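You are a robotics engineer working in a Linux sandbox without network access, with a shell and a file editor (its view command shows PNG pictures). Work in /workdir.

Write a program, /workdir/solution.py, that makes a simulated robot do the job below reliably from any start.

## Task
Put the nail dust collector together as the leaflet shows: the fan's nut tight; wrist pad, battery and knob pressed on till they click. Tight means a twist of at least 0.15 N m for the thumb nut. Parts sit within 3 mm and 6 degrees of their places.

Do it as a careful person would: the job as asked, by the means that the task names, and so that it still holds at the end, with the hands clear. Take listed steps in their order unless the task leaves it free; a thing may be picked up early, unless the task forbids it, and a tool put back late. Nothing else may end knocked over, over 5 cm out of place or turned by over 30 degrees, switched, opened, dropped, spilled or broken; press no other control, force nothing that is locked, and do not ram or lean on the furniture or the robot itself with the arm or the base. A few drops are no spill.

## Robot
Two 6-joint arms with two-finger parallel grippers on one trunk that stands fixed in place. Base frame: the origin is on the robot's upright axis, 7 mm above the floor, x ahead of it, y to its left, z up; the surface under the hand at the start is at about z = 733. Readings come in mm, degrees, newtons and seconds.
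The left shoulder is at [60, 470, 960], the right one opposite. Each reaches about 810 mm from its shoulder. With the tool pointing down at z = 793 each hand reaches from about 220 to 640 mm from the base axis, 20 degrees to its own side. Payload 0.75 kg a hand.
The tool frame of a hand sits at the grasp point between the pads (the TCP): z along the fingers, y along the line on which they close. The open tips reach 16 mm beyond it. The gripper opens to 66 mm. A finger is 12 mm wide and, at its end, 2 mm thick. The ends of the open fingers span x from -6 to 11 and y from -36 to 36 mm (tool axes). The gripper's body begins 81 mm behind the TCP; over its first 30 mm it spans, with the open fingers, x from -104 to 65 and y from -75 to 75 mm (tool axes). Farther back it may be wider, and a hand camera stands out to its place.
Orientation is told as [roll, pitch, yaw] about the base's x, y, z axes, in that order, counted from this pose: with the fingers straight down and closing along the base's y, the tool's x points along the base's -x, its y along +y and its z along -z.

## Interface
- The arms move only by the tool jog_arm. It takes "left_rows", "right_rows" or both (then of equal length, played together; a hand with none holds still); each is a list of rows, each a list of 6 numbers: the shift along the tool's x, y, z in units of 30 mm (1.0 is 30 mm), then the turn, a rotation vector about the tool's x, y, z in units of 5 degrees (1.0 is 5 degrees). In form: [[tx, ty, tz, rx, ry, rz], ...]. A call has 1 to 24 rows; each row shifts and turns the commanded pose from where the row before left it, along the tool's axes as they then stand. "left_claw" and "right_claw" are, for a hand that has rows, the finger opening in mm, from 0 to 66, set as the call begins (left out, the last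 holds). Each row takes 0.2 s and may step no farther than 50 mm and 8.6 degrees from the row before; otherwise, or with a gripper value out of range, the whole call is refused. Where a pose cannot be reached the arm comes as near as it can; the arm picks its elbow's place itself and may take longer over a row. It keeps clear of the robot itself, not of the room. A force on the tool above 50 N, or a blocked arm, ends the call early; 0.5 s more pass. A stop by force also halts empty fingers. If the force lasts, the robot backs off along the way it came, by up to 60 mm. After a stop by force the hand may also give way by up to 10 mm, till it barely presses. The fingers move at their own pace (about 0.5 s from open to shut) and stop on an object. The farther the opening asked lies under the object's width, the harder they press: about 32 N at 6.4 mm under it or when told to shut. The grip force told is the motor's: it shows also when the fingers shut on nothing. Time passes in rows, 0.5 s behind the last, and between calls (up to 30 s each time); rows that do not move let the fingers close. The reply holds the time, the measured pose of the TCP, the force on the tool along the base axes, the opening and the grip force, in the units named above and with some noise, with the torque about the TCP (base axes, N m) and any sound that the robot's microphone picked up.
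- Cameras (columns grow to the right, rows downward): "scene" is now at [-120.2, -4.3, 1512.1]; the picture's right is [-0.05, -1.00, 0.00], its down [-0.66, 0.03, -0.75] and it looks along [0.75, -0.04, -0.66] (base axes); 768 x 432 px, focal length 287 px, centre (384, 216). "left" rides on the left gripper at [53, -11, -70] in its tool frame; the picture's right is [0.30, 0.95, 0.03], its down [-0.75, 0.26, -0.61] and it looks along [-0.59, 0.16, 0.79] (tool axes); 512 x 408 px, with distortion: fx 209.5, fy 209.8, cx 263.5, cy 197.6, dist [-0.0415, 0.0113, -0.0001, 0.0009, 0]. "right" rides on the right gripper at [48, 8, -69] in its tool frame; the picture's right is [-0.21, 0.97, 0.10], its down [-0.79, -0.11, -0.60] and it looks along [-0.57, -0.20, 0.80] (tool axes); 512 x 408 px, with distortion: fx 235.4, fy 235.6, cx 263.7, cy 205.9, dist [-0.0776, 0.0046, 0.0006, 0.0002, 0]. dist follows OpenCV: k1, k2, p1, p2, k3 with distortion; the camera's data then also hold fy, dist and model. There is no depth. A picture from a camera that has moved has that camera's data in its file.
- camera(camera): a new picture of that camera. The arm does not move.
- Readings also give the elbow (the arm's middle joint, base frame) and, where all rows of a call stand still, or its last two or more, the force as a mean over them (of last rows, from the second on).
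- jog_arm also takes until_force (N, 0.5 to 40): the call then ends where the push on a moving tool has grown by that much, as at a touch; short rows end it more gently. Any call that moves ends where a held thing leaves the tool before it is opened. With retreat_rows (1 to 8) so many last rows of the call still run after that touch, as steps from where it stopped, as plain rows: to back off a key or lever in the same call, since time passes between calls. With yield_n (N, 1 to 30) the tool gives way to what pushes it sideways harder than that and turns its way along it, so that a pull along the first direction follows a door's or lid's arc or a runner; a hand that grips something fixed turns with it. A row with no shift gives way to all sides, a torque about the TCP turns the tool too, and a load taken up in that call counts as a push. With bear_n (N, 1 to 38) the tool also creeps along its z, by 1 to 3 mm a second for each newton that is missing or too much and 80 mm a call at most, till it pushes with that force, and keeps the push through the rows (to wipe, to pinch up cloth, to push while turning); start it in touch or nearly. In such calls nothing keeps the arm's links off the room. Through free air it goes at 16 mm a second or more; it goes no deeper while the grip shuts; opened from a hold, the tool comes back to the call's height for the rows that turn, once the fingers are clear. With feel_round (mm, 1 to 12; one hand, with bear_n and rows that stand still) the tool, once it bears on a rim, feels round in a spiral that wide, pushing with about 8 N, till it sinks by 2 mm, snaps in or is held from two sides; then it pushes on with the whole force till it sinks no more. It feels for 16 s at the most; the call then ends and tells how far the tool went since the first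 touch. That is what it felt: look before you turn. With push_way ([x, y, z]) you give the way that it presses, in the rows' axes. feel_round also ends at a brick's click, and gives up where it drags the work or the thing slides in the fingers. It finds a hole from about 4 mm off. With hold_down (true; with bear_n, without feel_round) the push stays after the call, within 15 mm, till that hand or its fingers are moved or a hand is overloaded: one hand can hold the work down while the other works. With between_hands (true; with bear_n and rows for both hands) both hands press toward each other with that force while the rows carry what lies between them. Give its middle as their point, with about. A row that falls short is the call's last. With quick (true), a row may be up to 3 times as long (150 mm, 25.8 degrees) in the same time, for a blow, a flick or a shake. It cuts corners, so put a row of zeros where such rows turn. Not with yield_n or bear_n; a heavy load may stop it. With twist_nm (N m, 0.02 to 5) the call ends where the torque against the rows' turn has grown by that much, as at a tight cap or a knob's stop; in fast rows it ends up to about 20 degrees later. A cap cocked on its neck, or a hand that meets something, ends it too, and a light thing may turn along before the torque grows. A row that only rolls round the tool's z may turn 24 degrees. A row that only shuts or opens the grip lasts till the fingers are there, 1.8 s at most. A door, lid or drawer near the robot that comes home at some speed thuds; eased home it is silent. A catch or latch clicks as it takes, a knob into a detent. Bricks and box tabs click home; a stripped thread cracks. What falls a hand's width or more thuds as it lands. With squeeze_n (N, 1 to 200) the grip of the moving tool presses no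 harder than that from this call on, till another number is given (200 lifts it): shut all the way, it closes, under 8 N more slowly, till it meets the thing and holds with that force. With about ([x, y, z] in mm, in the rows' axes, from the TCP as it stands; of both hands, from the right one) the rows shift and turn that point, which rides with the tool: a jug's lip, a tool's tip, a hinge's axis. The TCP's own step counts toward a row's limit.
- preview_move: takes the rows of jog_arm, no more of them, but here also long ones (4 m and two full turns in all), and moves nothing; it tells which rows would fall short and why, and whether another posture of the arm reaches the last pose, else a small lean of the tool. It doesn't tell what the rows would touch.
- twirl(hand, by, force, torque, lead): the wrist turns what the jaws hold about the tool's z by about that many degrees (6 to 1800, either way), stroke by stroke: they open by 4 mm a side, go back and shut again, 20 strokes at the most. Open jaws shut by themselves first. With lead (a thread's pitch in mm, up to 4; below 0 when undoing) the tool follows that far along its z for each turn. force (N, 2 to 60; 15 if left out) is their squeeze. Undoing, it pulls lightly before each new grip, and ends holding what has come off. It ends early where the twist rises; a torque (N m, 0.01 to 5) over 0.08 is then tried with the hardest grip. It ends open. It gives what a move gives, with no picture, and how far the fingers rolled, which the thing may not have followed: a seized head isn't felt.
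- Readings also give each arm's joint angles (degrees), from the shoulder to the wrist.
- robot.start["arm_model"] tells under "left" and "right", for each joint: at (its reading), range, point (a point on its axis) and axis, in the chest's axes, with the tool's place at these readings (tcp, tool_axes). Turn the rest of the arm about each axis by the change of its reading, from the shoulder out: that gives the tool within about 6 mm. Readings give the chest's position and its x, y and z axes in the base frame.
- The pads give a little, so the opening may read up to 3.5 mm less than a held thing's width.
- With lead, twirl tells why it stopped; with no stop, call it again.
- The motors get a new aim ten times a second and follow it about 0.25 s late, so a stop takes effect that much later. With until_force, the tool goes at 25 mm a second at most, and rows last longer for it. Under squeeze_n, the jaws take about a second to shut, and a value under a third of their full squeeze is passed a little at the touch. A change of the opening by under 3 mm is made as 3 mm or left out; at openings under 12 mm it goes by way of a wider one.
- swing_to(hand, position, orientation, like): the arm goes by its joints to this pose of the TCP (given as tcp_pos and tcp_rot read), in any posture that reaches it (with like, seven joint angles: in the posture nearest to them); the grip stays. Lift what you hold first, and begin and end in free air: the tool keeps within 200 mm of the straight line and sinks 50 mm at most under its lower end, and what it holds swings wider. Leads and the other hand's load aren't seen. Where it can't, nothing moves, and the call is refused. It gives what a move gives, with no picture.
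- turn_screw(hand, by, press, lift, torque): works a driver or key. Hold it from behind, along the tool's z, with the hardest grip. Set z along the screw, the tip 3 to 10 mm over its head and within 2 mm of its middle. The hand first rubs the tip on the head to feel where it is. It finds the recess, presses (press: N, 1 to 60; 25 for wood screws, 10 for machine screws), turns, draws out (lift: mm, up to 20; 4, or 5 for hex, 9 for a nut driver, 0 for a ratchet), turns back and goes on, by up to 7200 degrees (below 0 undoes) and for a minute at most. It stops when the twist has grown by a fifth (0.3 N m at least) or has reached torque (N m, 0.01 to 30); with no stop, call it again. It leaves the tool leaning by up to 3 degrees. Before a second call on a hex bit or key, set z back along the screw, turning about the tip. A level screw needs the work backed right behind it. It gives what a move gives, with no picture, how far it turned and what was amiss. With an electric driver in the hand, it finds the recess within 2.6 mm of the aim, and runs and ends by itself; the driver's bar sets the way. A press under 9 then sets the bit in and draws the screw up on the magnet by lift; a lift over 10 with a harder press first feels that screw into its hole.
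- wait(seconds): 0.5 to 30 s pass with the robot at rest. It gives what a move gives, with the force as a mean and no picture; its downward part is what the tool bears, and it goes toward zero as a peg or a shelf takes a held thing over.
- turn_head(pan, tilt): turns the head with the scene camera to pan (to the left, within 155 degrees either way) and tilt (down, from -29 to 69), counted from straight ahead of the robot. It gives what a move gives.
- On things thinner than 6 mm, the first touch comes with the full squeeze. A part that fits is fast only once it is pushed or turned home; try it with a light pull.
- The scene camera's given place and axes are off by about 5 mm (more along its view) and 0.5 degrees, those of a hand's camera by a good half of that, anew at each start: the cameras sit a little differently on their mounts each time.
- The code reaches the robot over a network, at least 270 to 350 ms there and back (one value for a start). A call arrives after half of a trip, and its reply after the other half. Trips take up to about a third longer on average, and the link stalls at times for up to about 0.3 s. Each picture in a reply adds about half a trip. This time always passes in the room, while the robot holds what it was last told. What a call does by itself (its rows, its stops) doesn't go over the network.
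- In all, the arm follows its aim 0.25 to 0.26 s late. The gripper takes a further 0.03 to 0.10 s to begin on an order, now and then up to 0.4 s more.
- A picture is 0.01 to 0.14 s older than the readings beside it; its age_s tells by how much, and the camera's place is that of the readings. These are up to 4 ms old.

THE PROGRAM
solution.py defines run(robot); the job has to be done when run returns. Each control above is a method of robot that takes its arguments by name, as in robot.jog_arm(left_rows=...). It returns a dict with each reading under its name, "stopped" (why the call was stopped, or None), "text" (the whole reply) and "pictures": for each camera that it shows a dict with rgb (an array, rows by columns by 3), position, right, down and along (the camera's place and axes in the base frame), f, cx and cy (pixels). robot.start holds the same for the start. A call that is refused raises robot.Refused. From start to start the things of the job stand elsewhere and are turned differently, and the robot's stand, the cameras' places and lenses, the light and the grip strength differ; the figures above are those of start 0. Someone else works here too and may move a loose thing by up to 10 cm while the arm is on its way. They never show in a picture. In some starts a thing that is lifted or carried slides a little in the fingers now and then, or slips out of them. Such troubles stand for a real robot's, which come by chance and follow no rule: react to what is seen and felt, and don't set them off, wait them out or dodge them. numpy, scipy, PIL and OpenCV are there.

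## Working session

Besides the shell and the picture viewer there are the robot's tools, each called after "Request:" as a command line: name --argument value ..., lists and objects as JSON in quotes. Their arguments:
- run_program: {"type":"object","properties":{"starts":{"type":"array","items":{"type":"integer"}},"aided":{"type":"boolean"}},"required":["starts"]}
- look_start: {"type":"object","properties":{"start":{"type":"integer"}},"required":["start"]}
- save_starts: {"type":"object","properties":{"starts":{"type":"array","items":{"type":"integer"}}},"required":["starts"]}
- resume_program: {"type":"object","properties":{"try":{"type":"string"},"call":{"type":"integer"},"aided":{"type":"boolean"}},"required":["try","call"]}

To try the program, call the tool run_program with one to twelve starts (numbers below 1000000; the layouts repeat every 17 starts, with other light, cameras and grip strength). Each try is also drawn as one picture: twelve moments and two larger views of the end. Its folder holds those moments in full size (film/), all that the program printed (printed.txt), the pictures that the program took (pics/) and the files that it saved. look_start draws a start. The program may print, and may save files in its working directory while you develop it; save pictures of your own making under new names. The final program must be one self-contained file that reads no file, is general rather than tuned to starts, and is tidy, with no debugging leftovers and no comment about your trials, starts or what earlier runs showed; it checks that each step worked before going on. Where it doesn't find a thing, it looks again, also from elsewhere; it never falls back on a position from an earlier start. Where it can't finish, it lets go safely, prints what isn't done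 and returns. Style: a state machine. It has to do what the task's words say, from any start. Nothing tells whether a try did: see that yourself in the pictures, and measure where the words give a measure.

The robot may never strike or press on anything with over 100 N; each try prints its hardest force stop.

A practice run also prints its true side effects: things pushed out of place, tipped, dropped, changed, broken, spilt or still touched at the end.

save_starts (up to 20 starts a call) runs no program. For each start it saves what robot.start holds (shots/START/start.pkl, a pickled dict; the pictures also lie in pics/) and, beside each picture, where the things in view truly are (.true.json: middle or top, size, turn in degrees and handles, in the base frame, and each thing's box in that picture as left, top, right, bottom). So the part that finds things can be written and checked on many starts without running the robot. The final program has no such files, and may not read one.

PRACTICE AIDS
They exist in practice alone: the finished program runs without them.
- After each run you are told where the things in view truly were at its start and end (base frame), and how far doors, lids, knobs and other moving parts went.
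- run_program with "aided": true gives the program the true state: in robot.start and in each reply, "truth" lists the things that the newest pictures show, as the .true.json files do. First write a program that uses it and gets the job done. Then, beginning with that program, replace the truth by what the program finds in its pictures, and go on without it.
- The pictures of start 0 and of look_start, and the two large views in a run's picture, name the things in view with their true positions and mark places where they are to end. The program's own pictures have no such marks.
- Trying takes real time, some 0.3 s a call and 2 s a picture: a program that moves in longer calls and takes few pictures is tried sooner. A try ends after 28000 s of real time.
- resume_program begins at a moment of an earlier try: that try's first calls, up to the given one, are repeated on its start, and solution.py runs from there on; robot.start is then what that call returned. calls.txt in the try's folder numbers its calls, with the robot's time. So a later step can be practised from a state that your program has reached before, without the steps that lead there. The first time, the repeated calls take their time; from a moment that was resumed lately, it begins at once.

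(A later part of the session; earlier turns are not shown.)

```bash
cd /workdir; cat src/h_planner.py src/g_bench.py
```

```text
# ---------------------------------------------------------------- planning

Plan = namedtuple('Plan', 'cost arm grasp lean')
LEANS = (0, -7, 7, -14, 14)
RELAY_COST = 6.0
SMALL_PARTS = ('nut', 'knob', 'battery')
HANDY_PLACES = ((300, 0), (350, 150), (350, -150), (420, 400), (420, -400), (560, 250), (560, -250))


def remoteness(bases):
    """The cost of working on a base at these poses."""
    near, far = np.sort([length((bases @ shift(*FAN))[..., :2, 3] - shoulder[:2]) for shoulder in SHOULDERS.values()], 0)
    return np.maximum(near - 550, 0) / 30 + np.maximum(far - 580, 0) / 40


def dragged(base, pull):
    """The pose of the base after that pull on its shaft; it trails a little."""
    shaft = place(base, (*FAN, 0))
    return shift(*(shaft + pull)) @ turn(z=np.cross(shaft - base[:3, 3], pull)[2] / 400) @ shift(*-shaft) @ base


def open_for(grasp):
    return min(66.0, grasp.width + 19)


def leaning(grasp, lean):
    """The grasp's pose with the closing line out of true by that angle; the part turns as the fingers shut."""
    return grasp.pose @ shift(z=TIP - 5) @ turn(x=lean) @ shift(z=5 - TIP - abs(lean) * grasp.width / 250)


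class Planner:
    """Chooses arms, grasps, places and paths."""

    def __init__(self, arms, bench):
        self.arms, self.bench = arms, bench

    def tool_costs(self, arm, tools, opening, *ignored, rise=45, spare=5):
        """The cost of working with the tool at each pose: endless where it is out of reach or would collide."""
        flat = tools.reshape(-1, 4, 4)
        room = np.minimum(leeway(arm.solve(flat)), leeway(arm.solve(shift(z=rise) @ flat)))
        costs, reached = np.full(len(flat), np.inf), room > spare
        if reached.any():
            gap = self.bench.clearance(flat[reached], hand_cloud(opening), *ignored)
            costs[reached] = np.where(gap > 1, 12 / room[reached] + 3 / np.maximum(gap, 1), np.inf)
        return costs.reshape(tools.shape[:-2])

    def grasp_costs(self, arm, name, poses, choices, leans=(0,), spare=5):
        """Costs by pose of the part, grasp and lean."""
        costs = np.zeros((len(poses), len(choices), len(leans)))
        for width in {grasp.width for grasp in choices}:
            group = [i for i, grasp in enumerate(choices) if grasp.width == width]
            tools = np.array(poses)[:, None, None] @ np.array([[leaning(choices[i], lean) for lean in leans] for i in group])
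            costs[:, group] = self.tool_costs(arm, tools, open_for(choices[group[0]]), name, spare=spare)
        return costs + np.square(leans) / 50

    def seats(self, name):
        part = PARTS[name]
        return [self.bench.poses[part.host] @ part.seat @ turn(z=yaw) for yaw in part.turns]

    def seat_costs(self, arm, name, choices, spare=5):
        """Costs by turn of the seat and grasp."""
        return self.grasp_costs(arm, name, self.seats(name), choices, spare=spare)[..., 0]

    def best_pick(self, name, onward, arms):
        """The cheapest way to take the part, given the cost of going on with each arm and grasp."""
        choices, plans = PARTS[name].grasps, []
        for arm in arms:
            costs = self.grasp_costs(arm, name, [self.bench.poses[name]], choices, LEANS)[0]
            usable = np.flatnonzero(np.isfinite(costs).any(1))
            if len(usable):
                kept = [choices[i] for i in usable]
                costs = costs[usable] + (onward(arm, kept) + [grasp.cost for grasp in kept])[:, None]
                grasp, lean = np.unravel_index(costs.argmin(), costs.shape)
                plans.append(Plan(costs.min(), arm, kept[grasp], LEANS[lean]))
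        return min(plans, key=lambda plan: plan.cost, default=Plan(np.inf, None, None, 0))

    def to_seat(self, name):
        return self.best_pick(name, lambda arm, choices: self.seat_costs(arm, name, choices).min(0), self.arms)

    def to_table(self, name, stops):
        """The cheapest way to take the part to one of the stops, which are pairs of a pose and its cost."""
        poses, costs = [pose for pose, _ in stops], np.array([cost for _, cost in stops])
        return self.best_pick(name, lambda arm, choices: (self.grasp_costs(arm, name, poses, choices)[..., 0] + costs[:, None]).min(0),
                              self.arms if stops else ())

    def margins(self, name, poses, room):
        """For each pose, how much of the surface is free round the part."""
        cloud = place(poses[0], SHAPES[name].cloud())
        corners = cloud[cv2.convexHull(np.rint(cloud[:, :2]).astype(np.int32), returnPoints=False)[:, 0]]
        rim = np.vstack([np.linspace(a, b, int(length(b - a) / 12) + 1, False) for a, b in zip(corners, np.roll(corners, 1, 0))])
        points = place(inverse(poses[0]), np.vstack([rim, (rim[::3] + rim.mean(0)) / 2]))
        return self.bench.sample(room, points @ poses[:, :3, :3].swapaxes(1, 2) + poses[:, None, :3, 3]).min(1)

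    def free_stops(self, name):
        """Free poses for the part on the table or a board, in easy reach of one arm or of both, each with a cost."""
        surfaces = [(self.bench.room(height, name), height, cost) for height, cost in ((0, 0), (BOARD, 1.5))]
        spots, stops = np.array([shift(x, y) for x, y in lattice((240, -480), (660, 480), 15)]), []
        for rest, yaw, (room, height, cost) in itertools.product(PARTS[name].rests, range(0, 360, 20), surfaces):
            poses = spots @ shift(z=height) @ turn(z=yaw) @ rest.pose
            margins = self.margins(name, poses, room)
            poses, costs = poses[margins > 7], cost + 20 / margins[margins > 7]
            for best in {(costs + length(poses[:, :2, 3] - handy) / 80).argmin() for handy in HANDY_PLACES if len(poses)}:
                stops.append((poses[best], costs[best]))
        return stops

    def relay_stops(self, name):
        """Poses on the table from which the part can be taken straight to its seat."""
        part, stops = PARTS[name], self.free_stops(name)
        onward = np.full(len(stops), np.inf)
        for arm in self.arms if stops else ():
            costs = self.seat_costs(arm, name, part.grasps).min(0) + [grasp.cost for grasp in part.grasps]
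            best = costs.argsort()[:16]
            picks = self.grasp_costs(arm, name, [pose for pose, _ in stops], [part.grasps[i] for i in best], spare=10)
            onward = np.minimum(onward, (picks[..., 0] + costs[best]).min(1))
        return [(pose, cost + more + RELAY_COST) for (pose, cost), more in zip(stops, onward) if np.isfinite(more)]

    def in_the_way(self, base):
        return [name for name in SMALL_PARTS if name in self.bench.poses and name not in self.bench.fitted
                and SHAPES['base'].distance(place(inverse(base) @ self.bench.poses[name], SHAPES[name].cloud())).min() < 22]

    def nut_turners(self, base, spare=5):
        """The arms that can stand upright over the shaft, the one with most leeway first."""
        tools = base @ shift(*FAN, 62) @ np.array([turn(z=yaw) @ turn(y=180) for yaw in (0, 120, 240)])
        room = {arm: leeway(arm.solve(tools)).max() for arm in self.arms}
        return sorted((arm for arm in room if room[arm] > spare), key=room.get, reverse=True)

    def presser(self, name, point):
        """The arm and the tool's pose, as upright as can be, that put the shut fingertips on the point."""
        tilts, yaws = lattice((-40, 0), (40, 355), 5).T
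        tools = np.array([shift(*point) @ turn(z=yaw) @ turn(y=180 + tilt) @ shift(-PAD_MIDDLE + PAD_HALF * np.clip(tilt / 10, -1, 1), 0, -TIP)
                          for tilt, yaw in zip(tilts, yaws)])
        costs = np.array([self.tool_costs(arm, tools, 0, name, rise=30) + (tilts / 20) ** 2 for arm in self.arms])
        if not np.isfinite(costs.min()):
            raise Setback('no hand reaches it')
        arm, tool = np.unravel_index(costs.argmin(), costs.shape)
        return self.arms[arm], tools[tool]

    def base_stops(self):
        """Free poses to which the base can be slid and at which a hand can turn the nut, the best first."""
        start, room = self.bench.poses['base'], self.bench.room(0, 'base', *SMALL_PARTS)
        pulls = lattice((300, -180, 0), (520, 180, 0), 10) - start[:3, 3] * (1, 1, 0)
        halfway, poses = (np.array([dragged(start, pull * share) for pull in pulls]) for share in (0.5, 1))
        margins = self.margins('base', poses, room)
        costs = 30 / (margins + 1) + 20 / (self.margins('base', halfway, room) + 4) + remoteness(poses) + length(pulls) / 500
        stops = [(poses[i], costs[i] + 3 * len(self.in_the_way(poses[i])))
                 for i in np.flatnonzero(margins > 3) if self.nut_turners(poses[i], 16)]
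        return sorted(stops, key=lambda stop: stop[1])[:60]

    def base_too_far(self):
        """Whether no hand can turn the nut, or the bare base could stand much handier."""
        base = self.bench.poses['base']
        return not self.nut_turners(base, 9) or (
            self.bench.fitted == ['base'] and any(cost < remoteness(base) - 0.5 for _, cost in self.base_stops()))

    def viewpoint(self, arm, point, distance, sideways=0.0, slant=0, rolls=range(-150, 151, 30), tilt=0, cant=0):
        """Cost and joint angles of a pose from which the hand camera has the point in the free part of its picture."""
        aimed = shift(*point) @ turn(z=bearing(point - SHOULDERS[arm.side])) @ turn(x=cant)
        tools = np.array([aimed @ turn(y=180 - lean) @ turn(z=roll) @ shift(0.2 * distance - 37, sideways, -distance)
                          for lean in range(tilt, 70, 5) for roll in rolls])
        joints = arm.solve(tools)
        slants = arccos(unit((tools @ (50, 0, -70, 1))[:, :3] - point)[:, 2])
        costs = self.tool_costs(arm, tools, 66, rise=0) + ((slants - slant) / 20) ** 2 + np.abs(joints - arm.joints).max(1) / 200
        costs[self.bench.clearance(tools, hand_cloud(66)) < 22] = np.inf
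        return costs.min(), joints[costs.argmin()]

    def path(self, arm, goal, cloud, *ignored):
        """Waypoints to the goal's joint angles that keep the cloud round the tool clear, raised and drawn in as needed."""
        lift, tuck = np.array([0, -1, 0, 0, 1, 0]), np.array([0, -1, 1.8, 0, -0.8, 0])
        start, best = arm.joints, (-np.inf, None)
        for first, last, middle in sorted(itertools.product((0, 4, 9, 15), (0, 4, 9, 15), (0, 15, 35)), key=sum):
            corners = [start + lift * first, (start + goal + lift * (first + last)) / 2 + tuck * middle, goal + lift * last]
            corners = [np.clip(joints, *JOINT_RANGE) for joints in corners] + [goal]
            track = np.vstack([np.linspace(a, b, int(np.abs((b - a) / (2, 2, 3, 6, 6, 9)).max()) + 2)
                               for a, b in zip([start] + corners, corners)])
            tools = np.array([arm.calibration.tool(arm.side, joints) for joints in track])
            gaps = self.bench.clearance(tools, cloud, *ignored)
            away = [length((tools - end)[:, :3, 3]) + 40 * length((tools - end)[:, :3, 0]) for end in tools[[0, -1]]]
            wanted = np.minimum(32, np.minimum(gaps[0] + 0.4 * away[0], gaps[-1] + 0.4 * away[1]) - 3)
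            best = max(best, ((gaps - wanted).min(), corners), key=lambda option: option[0])
            if best[0] >= 0:
                break
        note('path', first, last, middle, best[0]) if best[0] < 0 else None  #DEV
        if best[0] < -22:
            raise Setback('no clear path')
        return best[1]


# ---------------------------------------------------------------- the bench

def hand_cloud(opening):
    """Points on the fingers, and round the gripper's body, its camera and the wrist with some room to spare."""
    sections = np.array(FINGER)[::-1]
    finger = [(np.interp(z, sections[:, 0], sections[:, i]), np.interp(z, sections[:, 0], sections[:, j]) + opening / 2, z)
              for z in (TIP, 4, -8, -20, -32, -48, -64) for i in (1, 2) for j in (3, 4)]
    return np.vstack([finger, np.multiply(finger, (1, -1, 1)), lattice((-110, -80, -118), (70, 80, -75), 45),
                      lattice((35, -35, -55), (72, 35, -55), 40), lattice((-45, -45, -240), (45, 45, -160), 90)])


def likely_floor(name):
    return 0.0 if name == 'base' else BOARD / 2


class Bench:
    """Where the things are, and where the table is free."""
    LOW, HIGH, PITCH = np.array([200.0, -640.0]), np.array([840.0, 640.0]), 4.0

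    def __init__(self):
        self.poses = {}
        self.fitted = []
        self.overview = None

    def move(self, name, pose):
        """Notes a new pose; the base and what is fitted to it move as one."""
        change = pose @ np.linalg.inv(self.poses.setdefault(name, pose))
        for other in self.fitted if name in self.fitted else [name]:
            self.poses[other] = change @ self.poses[other]

    def look_of(self, name):
        return SHAPES['body' if name == 'base' and 'duct' in self.fitted else name]

    def others(self, *names):
        return [(SHAPES[name], pose) for name, pose in self.poses.items() if name not in names]

    def clearance(self, frames, cloud, *ignored):
        """For each frame, how far the cloud placed there stays from the table and from the things."""
        points = cloud @ frames[:, :3, :3].swapaxes(1, 2) + frames[:, None, :3, 3]
        least = np.minimum(5 * (points[..., 2].min(1) + HEIGHT_DOUBT), 40)
        for shape, pose in self.others(*ignored):
            corners = place(pose, shape.cloud())
            near = ((points > corners.min(0) - 40) & (points < corners.max(0) + 40)).all(2)
            np.minimum.at(least, np.nonzero(near)[0], shape.distance(place(inverse(pose), points[near])))
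        return least

    def candidates(self, name, screens):
        """Poses at which the overview seems to show the thing, best first, leaving out what the screens explain."""
        shape, found = self.look_of(name), []
        for rest, y in itertools.product(PARTS[name].rests, (-380, 0, 380)):
            for score, pose in search(self.overview, shape, *rest, (520, y), (290, 200), 12, likely_floor(name)):
                inner = place(pose, (shape.cloud() + shape.cloud().mean(0)) / 2)
                ground = inner - (inner - self.overview.eye) * ((inner[:, 2] - 1) / (inner[:, 2] - self.overview.eye[2]))[:, None]
                taken = [screen.hides(place(inverse(at), ground), place(inverse(at), self.overview.eye)) for screen, at in screens]
                if np.mean(np.any(taken, 0)) < 0.5 and self.sample(self.table, pose[:3, 3]):
                    match = fit(shape, pose, [self.overview], (8, 8, 0.1, 0.1, 0.1, 6), (3, 2, 2))
                    found.append((score + 0.3 * match.share + 0.5 * self.sample(self.loose, ground).mean(), match.pose))
        return [pose for _, pose in sorted(found, key=lambda item: -item[0])]

    def survey(self, picture, *kept):
        """Takes in a picture of the scene camera, and seeks in it all but the kept things."""
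        self.overview = picture
        self.map_surfaces()
        self.poses = {name: self.poses[name] for name in (*self.fitted, *kept)}
        self.poses.update(trunk=np.eye(4), leaflet=self.find_leaflet())
        if self.fitted:
            self.follow_collector()
        for name in ('base', 'yellow filter', 'teal filter', 'duct', 'pad', 'battery', 'nut', 'grille', 'rotor', 'knob'):
            found = [] if name in self.poses else self.candidates(name, self.others())
            if found:
                self.poses[name] = found[0]
        self.poses.update({name: self.find_board(name) for name in BOARDS})

    def follow_collector(self):
        """Moves the collector if the overview shows it clearly better somewhere else."""
        known = self.poses['base']
        matches = [fit(self.look_of('base'), pose, [self.overview], (8, 8, 0.1, 0.1, 0.1, 3), (4, 3, 2, 2))
                   for pose in [known] + self.candidates('base', self.others(*self.fitted))[:3]]
        best = max(matches, key=lambda match: match.share)
        note('follow', [round(m.share, 2) for m in matches], between(known, best.pose))  #DEV
        if best.share > matches[0].share + 0.08 and length(between(known, best.pose)) > 15:
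            self.move('base', best.pose)

    def find_board(self, name):
        shape = SHAPES[name]
        guesses = [pose for _, pose in search(self.overview, shape, turn(z=-120), 60, (470, 310 * BOARDS[name]), (140, 200), 4)]
        return max((fit(shape, pose, [self.overview], (30, 30, 0.1, 0.1, 0.1, 8), (4, 3, 2, 2)) for pose in guesses),
                   key=lambda match: match.share * match.count).pose

    def find_leaflet(self):
        shape = SHAPES['leaflet']
        guesses = [pose for y in (-200, 0, 200) for _, pose in search(self.overview, shape, turn(z=-125), 70, (760, y), (170, 110), 2)]
        return max((fit(shape, pose, [self.overview], (30, 30, 3, 0.3, 0.3, 8)) for pose in guesses),
                   key=lambda match: match.share * match.count).pose

    def map_surfaces(self):
        """Sorts the table into bare wood, plain board and loose things, by colour and smoothness."""
        colours, shown = self.overview.plan_view(self.LOW, self.HIGH, self.PITCH, 0)
        colours = cv2.GaussianBlur(colours, (0, 0), 0.7)
        hue = colours - colours.mean(2, keepdims=True)
        warmth = hue[..., 0] - hue[..., 2]
        middle = np.s_[20:-20, 50:-50]
        wood_hue = np.median(hue[middle][warmth[middle] > np.percentile(warmth[middle], 70)], 0)
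        slate_hue = np.median(hue[middle][warmth[middle] < np.percentile(warmth[middle], 40)], 0)
        apart = length(wood_hue - slate_hue)
        self.wood = cv2.morphologyEx(((length(hue - wood_hue) < 0.35 * apart) & shown).astype(np.uint8), cv2.MORPH_OPEN, np.ones((3, 3)))
        _, labels, stats, _ = cv2.connectedComponentsWithStats(self.wood)
        pieces = [label for label in np.unique(labels[middle]) if label and stats[label, cv2.CC_STAT_AREA] > 400]
        self.table = cv2.fillConvexPoly(np.zeros_like(self.wood), cv2.convexHull(np.argwhere(np.isin(labels, pieces))[:, ::-1].copy()), 1)
        rough = cv2.morphologyEx(colours.mean(2), cv2.MORPH_GRADIENT, np.ones((3, 3)))
        self.wood &= self.table
        grey = (length(hue - slate_hue) < 0.25 * apart) & (rough < 0.1)
        self.slate = (grey & (colours.mean(2) < np.median(colours.mean(2)[middle][grey[middle]]) + 0.3)) & self.table
        things = cv2.morphologyEx(self.table & ~self.wood & ~self.slate, cv2.MORPH_OPEN, np.ones((3, 3)))
        _, labels = cv2.connectedComponents(cv2.morphologyEx(things, cv2.MORPH_OPEN, np.ones((9, 9))))
        self.loose = things & ~cv2.dilate(np.isin(labels, labels[-6][labels[-6] > 0]).astype(np.uint8), np.ones((5, 5)))

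    def sample(self, layer, points):
        cells = np.clip(np.rint((points[..., :2] - self.LOW) / self.PITCH), 0, np.array(layer.shape) - 1).astype(int)
        return layer[cells[..., 0], cells[..., 1]]

    def footprint(self, name, shadow=False):
        """The cells that the thing covers; with shadow, also those that it hides from the scene camera."""
        points, eye = place(self.poses[name], SHAPES[name].cloud()), self.overview.eye
        if shadow:
            points = np.vstack([points, eye + (points - eye) * (eye[2] / (eye[2] - points[:, 2:]))])
        hull = cv2.convexHull(np.rint((points[:, :2] - self.LOW) / self.PITCH).astype(np.int32)[:, ::-1].copy())
        return cv2.polylines(cv2.fillConvexPoly(np.zeros_like(self.wood), hull, 1), [hull], True, 1, 6 if shadow else 2)

    def room(self, height, *lifted):
        """For each cell, how far the table (or, at their height, the boards) is free round it once those things are lifted."""
        free = self.wood | self.slate
        for name in sorted(self.poses.keys() - BOARDS.keys(), key=lambda name: name not in lifted):
            free[self.footprint(name, name in lifted) > 0] = name in lifted
        free &= np.any([self.footprint(name) for name in BOARDS], 0) == (height > 0)
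        return cv2.distanceTransform(np.pad(free & self.table, 1), cv2.DIST_L2, 5)[1:-1, 1:-1] * self.PITCH
```

```bash
cd /workdir; cat dev/hook.py dev/dv.py
```

```text
import pickle, time, traceback
np.set_printoptions(precision=1, suppress=True, linewidth=200)
LOG, NOTES, TRUTH = [], [], {}
def note(*a):
    NOTES.append('%d ' % (len(LOG) - 1) + ' '.join('%.2f' % x if isinstance(x, float) else str(x) for x in a))
def keep(*a): LOG[-1][2].setdefault('marks', []).append(a)
def true(name): return next((t for n, t in TRUTH.items() if name.split()[0] in n.split() and 'board' not in n), None)
def true_rel(name, host='base'):
    t, b = true(name), true(host)
    if not t or not b: return None
    s = true('base')['size'][0] / 208
    return 'TRUE', spin(2, -b['yaw']) @ (np.array(t['centre']) - [*b['centre'][:2], b['foot_top_z'][0]]) / s, (t['yaw'] - b['yaw'] + 180) % 360 - 180, t['tilt']
class Tap:
    def __init__(s, r): s.r = r; s.start = r.start; s.Refused = r.Refused; s.add('start', {}, r.start)
    def add(s, n, k, o):
        LOG.append((n, k, o))
        for t in o.get('truth') or (): TRUTH[t['name']] = t
    def __getattr__(s, n):
        def f(**k):
            try: o = getattr(s.r, n)(**k)
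            except s.Refused as e: note('REFUSED', n, e); raise
            s.add(n, k, o); return o
        return f
main = run
def run(robot):
    t = time.process_time()
    try: main(Tap(robot))
    except Exception: note(traceback.format_exc()); print(traceback.format_exc()[-600:])
    note('cpu', time.process_time() - t)
    pickle.dump(LOG, open('log.pkl', 'wb')); pickle.dump(STATES, open('states.pkl', 'wb')); open('notes.txt', 'w').write('\n'.join(NOTES) + '\n')
import io, zlib
STATES = {}
class P(pickle.Pickler):
    def persistent_id(s, o):
        if isinstance(o, Tap): return 'robot'
        if isinstance(o, type) and globals().get(o.__name__) is o: return o.__name__
        if isinstance(o, np.ndarray) and o.ndim == 3 and o.shape[0] > 400 and o.shape[1] > 400: return 'rgb'
def snapshot(job, state):
    b = io.BytesIO(); P(b).dump((job, state.__name__, TRUTH)); STATES[len(LOG) - 1, state.__name__] = zlib.compress(b.getvalue(), 1)
def restore(robot, folder, call, state):
    class U(pickle.Unpickler):
        def persistent_load(s, i): return robot if i == 'robot' else None if i == 'rgb' else globals()[i]
    job, state, truth = U(io.BytesIO(zlib.decompress(pickle.load(open(f'/workdir/runs/{folder}/states.pkl', 'rb'))[call, state]))).load()
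    TRUTH.update(truth); job.pictures = []
    return job
from sol import *
from tl import *
np.set_printoptions(precision=2,suppress=True,linewidth=170)
def given(c):
    U,_,V=np.linalg.svd(np.c_[c['right'],c['down'],c['along']]); T=shift(*c['position']); T[:3,:3]=U@V; return T
def draw(pic,items,z=2,screens=(),g=.65,reach=2):
    im=cv2.resize(gam(np.clip(pic.rgb,0,255),g),None,fx=z,fy=z,interpolation=cv2.INTER_CUBIC)
    cs,_=cv2.findContours(cv2.resize(pic.covered,None,fx=z,fy=z,interpolation=0),cv2.RETR_LIST,1); cv2.drawContours(im,cs,-1,(0,120,255),1)
    for sh,T in items:
        P,_,off,cl=pic.edges(sh,T,reach,screens)
        for a,o,c in zip(pic.pixels(P),off,cl): cv2.circle(im,tuple((((a+.5)*z-.5)*16).astype(int)),20,(0,230,0) if c>.1 and abs(o)<.8 else (255,0,0),-1,cv2.LINE_AA,4)
    return im
def crop(im,pic,P,z,w):
    u=(pic.pixels(np.array(P,float))*z).astype(int); im=cv2.copyMakeBorder(im,w,w,w,w,0); u=np.clip(u,0,np.array(im.shape[1::-1])-2*w)
    return im[u[1]:u[1]+2*w,u[0]:u[0]+2*w]
def geofit(build,g,free,views,reaches=(5,4,3,3,2,2,2),sig=2.,pose_sig=(.4,.4,.4,.5,.5,3)):
    """views: list of [picture,pose,screens]; fits geometry g and a small pose change per view"""
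    g=dict(g); g0=dict(g); n=len(free); P0=[v[1] for v in views]
    for reach in reaches:
        sh=build(**g); ds=[build(**{**g,k:g[k]+.01}) for k in free]; N=n+6*len(views); H=np.zeros((N,N)); b=np.zeros(N); st=[]
        for i,(pic,T,scr) in enumerate(views):
            P,S,off,cl=pic.edges(sh,T,reach,scr); I=list(range(n))+list(range(n+6*i,n+6*i+6))
            W=1/np.square(pose_sig); H[I[n:],I[n:]]+=W; b[I[n:]]-=W*between(P0[i],T)
            if len(P)<5: continue
            cols=[]
            for d in ds:
                Q=d.seen_from(T,pic.eye)[0]; D=Q[None]-P[:,None]; j=length(D).argmin(1); D=D[np.arange(len(P)),j]; D[length(D)>.1]=0; cols.append((D*S).sum(1)/.01)
            J=np.c_[np.array(cols).T,S@T[:3,:3],np.radians(np.cross(P-T[:3,3],S))@T[:3,:3]]; w=cl/(1+(off/(.35*reach))**2)**2
            H[np.ix_(I,I)]+=J.T@(J*w[:,None]); b[I]+=J.T@(w*off); st.append(np.mean((abs(off)<.8)&(cl>.1)))
        for j,k in enumerate(free): H[j,j]+=1/sig**2; b[j]-=(g[k]-g0[k])/sig**2
        x=np.linalg.solve(H,b)
        for j,k in enumerate(free): g[k]+=x[j]
        for i,v in enumerate(views): v[1]=v[1]@nudge(x[n+6*i:n+6*i+6])
    print(np.array(st),', '.join(f'{k}={v:.1f}' for k,v in g.items())); return g
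import io,zlib,sol
class Dummy:
    class Refused(Exception): pass
def states(n,s): return pickle.load(open(f'/workdir/runs/{n:03d}_start{s}/states.pkl','rb'))
def job_at(n,s,call,state=None):
    S=states(n,s); key=[k for k in S if k[0]<=call and state in(None,k[1])][-1]
    class U(pickle.Unpickler):
        def persistent_load(s,i): return Dummy() if i=='robot' else None if i=='rgb' else getattr(sol,i)
    return U(io.BytesIO(zlib.decompress(S[key]))).load()[0]
def picture_at(L,i,job):
    side=L[i][1]['camera']; S=L[i][2]['pictures'][side]
    if side=='scene': return Picture(S,job.calibration.to_work(shot_pose(S)))
    o=[x[2] for x in L[:i] if 'left_tcp_pos' in x[2]][-1]
    return job.calibration.picture(side,backward(side,read_pose(o[side+'_tcp_pos'],o[side+'_tcp_rot'])),S,o[side+'_grip_width'])
```

```bash
cd /workdir; cat src/a_geometry.py src/d_vision.py
```

```text
"""Puts the nail dust collector together with two arms.

The scene camera finds the parts, the hand cameras measure them by fitting edge
models, and a state machine (class Job) takes them to their seats in the order of
the leaflet. Lengths are in mm, angles in degrees, and poses are 4 x 4 matrices.
"""
import itertools
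import math
from collections import Counter, namedtuple

import cv2
import numpy as np


# ---------------------------------------------------------------- geometry

UP = np.array([0.0, 0.0, 1.0])


def shift(x=0.0, y=0.0, z=0.0):
    pose = np.eye(4)
    pose[:3, 3] = x, y, z
    return pose


def turn(x=0.0, y=0.0, z=0.0):
    """The pose that turns by the rotation vector (x, y, z)."""
    pose = np.eye(4)
    pose[:3, :3] = cv2.Rodrigues(np.radians([x, y, z]))[0]
    return pose


def nudge(step):
    """The pose of a six-vector: a shift and a rotation vector."""
    pose = turn(*step[3:])
    pose[:3, 3] = step[:3]
    return pose


def inverse(pose):
    back = np.zeros(pose.shape)
    back[..., :3, :3] = pose[..., :3, :3].swapaxes(-1, -2)
    back[..., :3, 3:] = -back[..., :3, :3] @ pose[..., :3, 3:]
    back[..., 3, 3] = 1
    return back


def between(first, second):
    """The six-vector that leads from the first pose to the second, in the first one's axes."""
    step = inverse(first) @ second
    return np.r_[step[:3, 3], np.degrees(cv2.Rodrigues(step[:3, :3])[0].ravel())]


def place(pose, points):
    return np.asarray(points, float) @ pose[:3, :3].T + pose[:3, 3]


def scaled(pose, scale):
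    pose = pose.copy()
    pose[..., :3, 3] *= scale
    return pose


def length(vectors):
    return np.linalg.norm(vectors, axis=-1)


def unit(vectors):
    return vectors / (length(vectors)[..., None] + 1e-9)


def bearing(vector):
    return np.degrees(np.arctan2(vector[1], vector[0]))


def arccos(value):
    return np.degrees(np.arccos(np.clip(value, -1, 1)))


def ring(count):
    """Unit vectors spread evenly round the z axis."""
    angles = np.arange(count) * 2 * np.pi / count
    return np.c_[np.cos(angles), np.sin(angles), np.zeros(count)]


def lattice(low, high, pitch):
    """Points that fill a box, its corners included."""
    axes = [np.linspace(a, b, math.ceil((b - a) / pitch) + 1) for a, b in zip(low, high)]
    return np.stack(np.meshgrid(*axes, indexing='ij'), -1).reshape(-1, len(low))


class Box:
    def __init__(self, low, high):
        self.low, self.high = np.array(low, float), np.array(high, float)

    def distance(self, points):
        beyond = np.maximum(self.low - points, points - self.high)
        return length(np.maximum(beyond, 0)) + np.minimum(beyond.max(-1), 0)

    def hides(self, points, eye):
        rays = np.where(np.abs(eye - points) < 1e-6, 1e-6, eye - points)
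        a, b = (self.low + 0.4 - points) / rays, (self.high - 0.4 - points) / rays
        return np.maximum(np.minimum(a, b).max(1), 0) < np.minimum(np.maximum(a, b).min(1), 1)

    def cloud(self):
        return lattice(self.low, self.high, 20)


class Drum:
    """An upright cylinder."""

    def __init__(self, radius, bottom, top, x=0.0, y=0.0):
        self.radius, self.bottom, self.top, self.axis = radius, bottom, top, np.array([x, y])

    def distance(self, points):
        beyond = np.c_[length(points[:, :2] - self.axis) - self.radius,
                       np.maximum(self.bottom - points[:, 2], points[:, 2] - self.top)]
        return length(np.maximum(beyond, 0)) + np.minimum(beyond.max(-1), 0)

    def hides(self, points, eye):
        rays = np.where(np.abs(eye - points) < 1e-6, 1e-6, eye - points)
        a, b = ((z - points[:, 2]) / rays[:, 2] for z in (self.bottom + 0.4, self.top - 0.4))
        enter, leave = np.maximum(np.minimum(a, b), 0), np.minimum(np.maximum(a, b), 1)
        start, along = points[:, :2] - self.axis, rays[:, :2]
        nearest = np.clip(-(start * along).sum(1) / (along ** 2).sum(1), enter, leave)
        return (enter < leave) & (length(start + along * nearest[:, None]) < self.radius - 0.4)

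    def cloud(self):
        disc = np.vstack([ring(12) * self.radius, ring(5) * self.radius / 2])
        return np.vstack([disc + [*self.axis, z] for z in (self.bottom, self.top)])


# ---------------------------------------------------------------- pictures

Fit = namedtuple('Fit', 'pose share count information')


class Picture:
    def __init__(self, shot, pose):
        self.rgb = cv2.GaussianBlur(np.asarray(shot['rgb'], np.float32), (0, 0), 0.6)
        self.focal = np.array([shot['f'], shot.get('fy', shot['f'])])
        self.centre = np.array([shot['cx'], shot['cy']])
        self.lens = shot.get('dist', np.zeros(5))
        self.pose = pose
        self.covered = np.zeros(self.rgb.shape[:2], np.uint8)

    @property
    def eye(self):
        return self.pose[:3, 3]

    def pixels(self, points):
        local = place(inverse(self.pose), points)
        depth = np.maximum(local[..., 2], 1.0)
        x, y = local[..., 0] / depth, local[..., 1] / depth
        k1, k2, p1, p2, k3 = self.lens
        r2 = np.minimum(x * x + y * y, 3.5)
        swell = 1 + r2 * (k1 + r2 * (k2 + r2 * k3)) + np.clip(2 * (p1 * y + p2 * x), -0.02, 0.02)
        return np.stack([x * swell + p2 * r2, y * swell + p1 * r2], -1) * self.focal + self.centre

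    def shows(self, pixels):
        size = np.array(self.covered.shape[::-1])
        cells = np.clip(np.rint(pixels), 0, size - 1).astype(int)
        return ((pixels > 3) & (pixels < size - 4)).all(-1) & (self.covered[cells[..., 1], cells[..., 0]] == 0)

    def cover(self, points):
        """Marks the convex hull of the points as a part of the picture that tells nothing."""
        hull = cv2.convexHull(np.clip(self.pixels(points), -2e4, 2e4).astype(np.int32))
        cv2.fillConvexPoly(self.covered, hull, 1)
        cv2.polylines(self.covered, [hull], True, 1, 7)

    def colours(self, pixels, image=None):
        return cv2.remap(self.rgb if image is None else image, pixels.astype(np.float32), None, cv2.INTER_CUBIC,
                         borderMode=cv2.BORDER_REPLICATE)

    def edges(self, shape, pose, reach, screens=()):
        """For each edge point in view: where it is, how its image moves across the edge with it,
        how far off (in pixels, within reach) the picture's edge lies, and how clear that edge is."""
        points, tangents, tints = shape.seen_from(pose, self.eye)
        shown = self.shows(self.pixels(points))
        for screen, at in screens:
            shown &= ~screen.hides(place(inverse(at), points), place(inverse(at), self.eye))
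        points, tangents, tints = points[shown], tangents[shown], tints[shown]
        if not len(points):
            return points, points, np.zeros(0), np.zeros(0)
        pixels = self.pixels(points)
        along = unit(self.pixels(points + 0.5 * tangents) - pixels)
        across = np.c_[-along[:, 1], along[:, 0]]
        slopes = ((self.pixels(points[:, None] + 0.1 * np.eye(3)) - pixels[:, None]) * across[:, None]).sum(2) * 10
        steps = np.arange(-reach - 1, reach + 1.01, 0.5)
        track = pixels[:, None] + across[:, None] * steps[:, None]
        profile = sum(self.colours(track + along[:, None] * side) for side in (-1.2, 0, 1.2)) / 3
        contrast = np.sqrt(((profile[:, 2:] - profile[:, :-2]) ** 2).mean(2))
        change = log_colour(profile[:, :-4]) - log_colour(profile[:, 4:])
        before, middle, after, steps = contrast[:, :-2], contrast[:, 1:-1], contrast[:, 2:], steps[2:-2]
        fitting = (tints == ANY)[:, None] | ((change * TINTS[tints][:, None]).sum(2) > 0.08 * length(change))
        merit = np.sqrt(middle) * np.exp(-0.8 * (steps / reach) ** 2) * (fitting & (middle >= before) & (middle > after))
        best = np.arange(len(points)), merit.argmax(1)
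        bend = np.minimum(before[best] - 2 * middle[best] + after[best], -1e-6)
        offsets = steps[best[1]] + 0.25 * np.clip((before[best] - after[best]) / bend, -1, 1)
        return points, slopes, offsets, np.clip((middle[best] - 1.5) / 7, 0, 1) * (merit[best] > 0)

    def plan_view(self, low, high, pitch, height):
        """Log colours of a level plane on a grid over x (rows) and y (columns), and where it is in view."""
        grid = np.stack(np.meshgrid(np.arange(low[0], high[0], pitch), np.arange(low[1], high[1], pitch), [height],
                                    indexing='ij'), -1)[:, :, 0]
        blur = 0.4 * pitch * self.focal[0] / length(grid.mean((0, 1)) - self.eye)
        pixels = self.pixels(grid)
        return log_colour(self.colours(pixels, cv2.GaussianBlur(self.rgb, (0, 0), blur))), self.shows(pixels)


def log_colour(rgb):
    return np.log(np.maximum(rgb, 0) + 14)


def fit(shape, pose, pictures, slack, reaches=(8, 6, 4, 3, 2, 2), screens=(), pivot=None):
    """Moves the pose till the shape's edges lie on those in the pictures.

    slack tells how far it may be off along and about the axes of the pivot."""
    pivot = shift(*pose[:3, 3]) if pivot is None else pivot
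    stiffness = np.diag(2.0 / np.square(slack))
    local, step = inverse(pivot) @ pose, np.zeros(6)
    for reach in reaches:
        found = [picture.edges(shape, pose, reach, screens) for picture in pictures]
        points, slopes, offsets, clarity = (np.concatenate(column) for column in zip(*found))
        if len(points) < 10:
            return Fit(pose, 0.0, 0, np.zeros((6, 6)))
        levers = points - place(pivot, step[:3])
        jacobian = np.c_[slopes @ pivot[:3, :3], np.radians(np.cross(levers, slopes)) @ pivot[:3, :3]]
        for power in (1, 2, 2):
            weights = clarity / (1 + (offsets / (0.25 * reach + 0.2)) ** 2) ** power
            information = jacobian.T @ (jacobian * weights[:, None])
            change = np.linalg.solve(information + stiffness, jacobian.T @ (weights * offsets) - stiffness @ step)
            step, offsets = step + change, offsets - jacobian @ change
        pose = pivot @ nudge(step) @ local
    return Fit(pose, float(np.mean((np.abs(offsets) < 0.8) & (clarity > 0.1))), len(points), information)


def best_fit(shape, guesses, picture, slack, screens=()):
    return max((fit(shape, guess, [picture], slack, (10, 8, 6, 4, 3, 2, 2), screens) for guess in guesses),
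               key=lambda match: match.count * (match.share - 0.35))


class EdgeMaps:
    """How well the edges of a picture, laid on level planes, agree with each direction and tint."""

    def __init__(self, picture, low, high, pitch):
        self.picture, self.window = picture, (low, high, pitch)
        self.gradients, self.fields, self.maps = {}, {}, {}

    def gradient(self, height):
        if height not in self.gradients:
            colours, shown = self.picture.plan_view(*self.window, height)
            colours = cv2.GaussianBlur(colours, (0, 0), 0.7)
            shown = cv2.erode(shown.astype(np.uint8), np.ones((3, 3)))[..., None]
            self.gradients[height] = [cv2.Sobel(colours, -1, i, 1 - i, scale=0.25) * shown for i in (0, 1)]
        return self.gradients[height]

    def field(self, height, tint):
        if (height, tint) not in self.fields:
            x, y = self.gradient(height)
            if tint == ANY:
                xx, xy, yy = (x * x).sum(2), (x * y).sum(2), (y * y).sum(2)
                x, y, size = xx - yy, 2 * xy, xx + yy + 0.02
            else:
                x, y = x @ TINTS[tint], y @ TINTS[tint]
                size = np.sqrt(x * x + y * y + 0.01)
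            self.fields[height, tint] = x / size, y / size
        return self.fields[height, tint]

    def response(self, height, tint, direction):
        if (height, tint, direction) not in self.maps:
            angle = math.radians(direction) * (2 if tint == ANY else 1)
            x, y = self.field(height, tint)
            self.maps[height, tint, direction] = x * math.cos(angle) + y * math.sin(angle)
        return self.maps[height, tint, direction]


def search(picture, shape, rest, period, centre, span, count, floor=0.0):
    """Likely poses (with scores, best first) of a shape that lies as rest tells within span of the centre."""
    size = length(place(rest, shape.cloud())[:, :2]).max()
    far = length(picture.eye - [*centre[:2], 0]) / picture.focal[0]
    pitch = max(0.7 * far, min(3.5, 1.0 + size / 50))
    centre, cells = np.array(centre[:2], float), (2 * np.ones(2) * span / pitch).astype(int) + 1
    rim = int((size + 25) / pitch)
    low = centre - (cells // 2 + rim) * pitch
    maps = EdgeMaps(picture, low, low + (cells + 2 * rim + 0.5) * pitch, pitch)
    best, best_yaw = np.full(cells, -1, np.float32), np.zeros(cells, np.float32)
    for yaw in np.linspace(0, period, int(math.radians(period) * size / pitch / 2.2) + 1, endpoint=False):
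        points, tangents, tints = shape.seen_from(shift(*centre, floor) @ turn(z=yaw) @ rest, picture.eye)
        chosen = np.linspace(0, len(points) - 1, min(len(points), 110)).astype(int)
        points, tangents, tints = points[chosen], tangents[chosen], tints[chosen]
        rays = (points - picture.eye) / (points - picture.eye)[:, 2:]
        heights = np.rint(points[:, 2:] / 10) * 10
        corners = np.clip(np.rint(((points + rays * (heights - points[:, 2:]))[:, :2] - centre) / pitch) + rim, 0, 2 * rim)
        tangents = tangents - rays * tangents[:, 2:]
        directions = np.rint(np.degrees(np.arctan2(tangents[:, 0], -tangents[:, 1])) / 20) % 18 * 20
        score = np.zeros(cells, np.float32)
        for (row, column), *kind in zip(corners.astype(int), heights[:, 0], tints, directions):
            score += maps.response(*kind)[row:row + cells[0], column:column + cells[1]]
        score /= len(points)
        best_yaw[score > best] = yaw
        best = np.maximum(best, score)
    found = []
    for _ in range(count):
        cell = np.unravel_index(best.argmax(), best.shape)
        found.append((float(best[cell]), shift(*(low + (np.array(cell) + rim) * pitch), floor) @ turn(z=best_yaw[cell]) @ rest))
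        cv2.circle(best, (int(cell[1]), int(cell[0])), int(max(12, size / 3) / pitch), -1, -1)
    return found
```

View /workdir/start0/pics/000_scene.png

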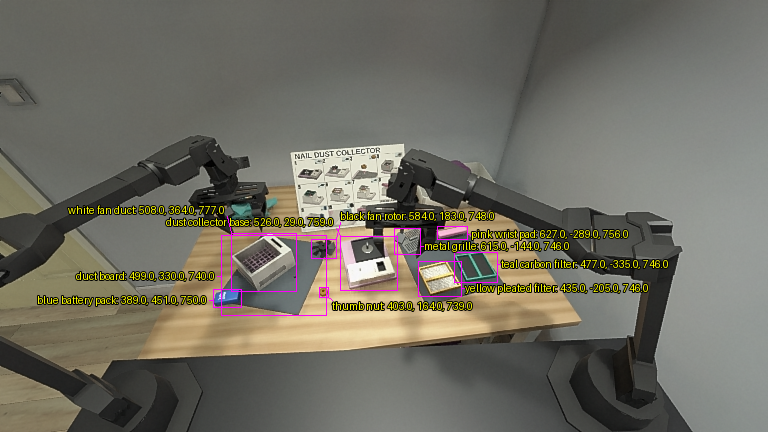

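```bash
cd /workdir/dev; cat aims.py; cat tl.py | head -40; cat ed.py; cat build.py; cat mk.py
```

```text
from dv import *
def trace(L):
    cmd={}; out=[]
    for i,(n,k,o) in enumerate(L):
        if n=='swing_to': side=k['hand']; cmd[side]=read_pose(k['position'],k['orientation'])
        elif n=='jog_arm':
            side='left' if 'left_rows' in k else 'right'
            if o['stopped'] or 'bear_n' in k or 'out of reach' in o['text']: cmd[side]=None
            if cmd.get(side) is not None:
                for r in k[side+'_rows']: cmd[side]=cmd[side]@nudge(np.array(r)*(30,30,30,5,5,5))
        else: continue
        if cmd[side] is not None: out.append((i,side,backward(side,cmd[side]),backward(side,read_pose(o[side+'_tcp_pos'],o[side+'_tcp_rot'])),np.array(o[side+'_wrist_force'])))
    return out
if __name__=='__main__':
  for n,s in((19,0),(19,3)):
    L=load(n,s); T={t[0]:t for t in trace(L)}
    for l in open(f'/workdir/runs/{n:03d}_start{s}/notes.txt'):
        if ' down [' in l and 'set down' not in l:
            i=int(l.split()[0]); a,b=T[i-1],T[i]; print(i,a[3]-a[2],'->',b[3]-b[2],'daim',(b[2]-a[2])[1].round(2))
  L=load(19,0); T=trace(L)
  for a,b in zip(T,T[1:]):
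    if 296<=b[0]<=308 or 338<=b[0]<=348: print(b[0],'daim',b[2]-a[2],'off',b[3]-b[2],len(L[b[0]][1].get('right_rows',[])))
import pickle,numpy as np,cv2,glob
def load(n,s='*'):
    d=glob.glob(f'/workdir/runs/{n:03d}_start{s}')[0]
    return pickle.load(open(d+'/log.pkl','rb'))
def shots(L):
    out=[];last=L[0][2]
    for n,k,o in L:
        if 'left_tcp_pos' in o: last=o
        if n=='camera':
            c=dict(o['pictures'][k['camera']]); c['name']=k['camera']; c['state']=last; c['truth']=o.get('truth'); out.append(c)
    return out
def sheet(ims,cols,path,labels=None,size=None):
    if size is None: size=ims[0].shape[1::-1]
    w,h=size; rows=(len(ims)+cols-1)//cols
    W=np.zeros((rows*h,cols*w,3),np.uint8)
    for i,im in enumerate(ims):
        t=cv2.resize(im,(w,h),interpolation=cv2.INTER_AREA if im.shape[1]>w else cv2.INTER_CUBIC)
        if t.ndim==2: t=cv2.cvtColor(t,cv2.COLOR_GRAY2RGB)
        t=np.ascontiguousarray(t)
        cv2.putText(t,str(labels[i] if labels is not None else i),(4,16),cv2.FONT_HERSHEY_SIMPLEX,0.5,(255,0,0),1)
        W[i//cols*h:i//cols*h+h,i%cols*w:i%cols*w+w]=t
    cv2.imwrite('/workdir/pics/'+path,W[:,:,::-1])
def gam(im,g=0.7): return (255*(im/255.)**g).astype(np.uint8)
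def zoom(im,x0,y0,w,h,z=4,grid=20):
    t=cv2.resize(np.ascontiguousarray(im[y0:y0+h,x0:x0+w]),None,fx=z,fy=z,interpolation=cv2.INTER_CUBIC)
    if grid:
        for x in range(-(-x0//grid)*grid,x0+w,grid):
            X=int((x-x0+.5)*z); cv2.line(t,(X,0),(X,8),(255,0,0),1); cv2.putText(t,str(x),(X-10,20),0,0.35,(255,0,0),1)
            for y in range(-(-y0//grid)*grid,y0+h,grid): cv2.circle(t,(X,int((y-y0+.5)*z)),1,(255,0,0),-1)
        for y in range(-(-y0//grid)*grid,y0+h,grid):
            Y=int((y-y0+.5)*z); cv2.putText(t,str(y),(0,Y+4),0,0.35,(255,0,0),1)
    return t
def plots(items,cols,path,size=(420,300)):
    """items: (title, [(x,y,colour),...])"""
    ims=[]
    for title,series in items:
        w,h=size; im=np.full((h,w,3),255,np.uint8)
        X=np.concatenate([s[0] for s in series]); Y=np.concatenate([s[1] for s in series]); x0,x1,y0,y1=X.min(),X.max()+1e-9,Y.min(),Y.max()+1e-9
        f=lambda x,y:(int(40+(x-x0)/(x1-x0)*(w-50)),int(h-22-(y-y0)/(y1-y0)*(h-45)))
        for t in np.linspace(0,1,5):
import re
def sub(f,a,b,n=1):
    p='/workdir/src/'+f; s=open(p).read(); assert s.count(a)==n,(f,a[:60],s.count(a)); open(p,'w').write(s.replace(a,b))
def redef(f,new):
    """replaces the def/class of the same name and indent"""
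    p='/workdir/src/'+f; s=open(p).read(); new=new.strip('\n'); ind,kind,name=re.match(r'( *)(def|class) (\w+)',new).groups()
    m=re.findall(rf'^{ind}{kind} {name}\b.*\n(?:(?:\n)*{ind} +.*\n)*',s,re.M); assert len(m)==1,(name,len(m)); open(p,'w').write(s.replace(m[0],new+'\n'))
def drop(f,name,ind=''):
    p='/workdir/src/'+f; s=open(p).read(); m=re.findall(rf'^{ind}(?:def|class) {name}\b.*\n(?:(?:\n)*{ind} +.*\n)*\n*',s,re.M); assert len(m)==1,(name,len(m)); open(p,'w').write(s.replace(m[0],''))
_redef=redef
def redef(f,new):
    """several defs: those that do not exist yet go in beside their neighbour"""
    s=open('/workdir/src/'+f).read(); new=new.strip('\n'); ind=re.match(' *',new).group()
    names=re.findall(rf'^{ind}(?:def|class) (\w+)',new,re.M)
    old=[m for n in names for m in re.findall(rf'^{ind}(?:def|class) {n}\b.*\n(?:(?:\n)*{ind} +.*\n)*',s,re.M)]; assert old,names
    for m in old[1:]: s=re.sub(r'\n\n?'*0+r'\n+'+re.escape(m),'\n',s,1)
    assert s.count(old[0])==1,names; open('/workdir/src/'+f,'w').write(s.replace(old[0],new+'\n'))
import glob,sys,re
src=''.join(open(f).read() for f in sorted(glob.glob('/workdir/src/*.py')))
open('/workdir/dev/sol.py','w').write(src+'\ndef note(*a): pass\ndef keep(*a): pass\n')
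if sys.argv[1:]==['final']: open('/workdir/solution.py','w').write(re.sub(r'.*#DEV\n','',src))
elif len(sys.argv)>1: open('/workdir/solution.py','w').write(src+''.join('\n\n'+open('/workdir/dev/'+f).read() for f in sys.argv[1:]))
"""mk.py run start call... : pictures with marks"""
from dv import *
import sys
def marked(L,i,z=2):
    while L[i][0]!='camera': i-=1
    S=L[i][2]['pictures'][L[i][1]['camera']]; M=L[i][2].get('marks',[]); poses={}
    for cam,p in M: poses.update(p)
    return draw(Picture(S,M[-1][0] if M else np.eye(4)),[(SHAPES[k],T) for k,T in poses.items()],z)
if __name__=='__main__':
    L=load(int(sys.argv[1]),sys.argv[2]); I=[int(x) for x in sys.argv[3:]]
    sheet([marked(L,i) for i in I],2 if len(I) in(2,4) else min(3,len(I)),'a.png',I,(512,408) if len(I)>4 or len(I)==3 else (640,510))
```

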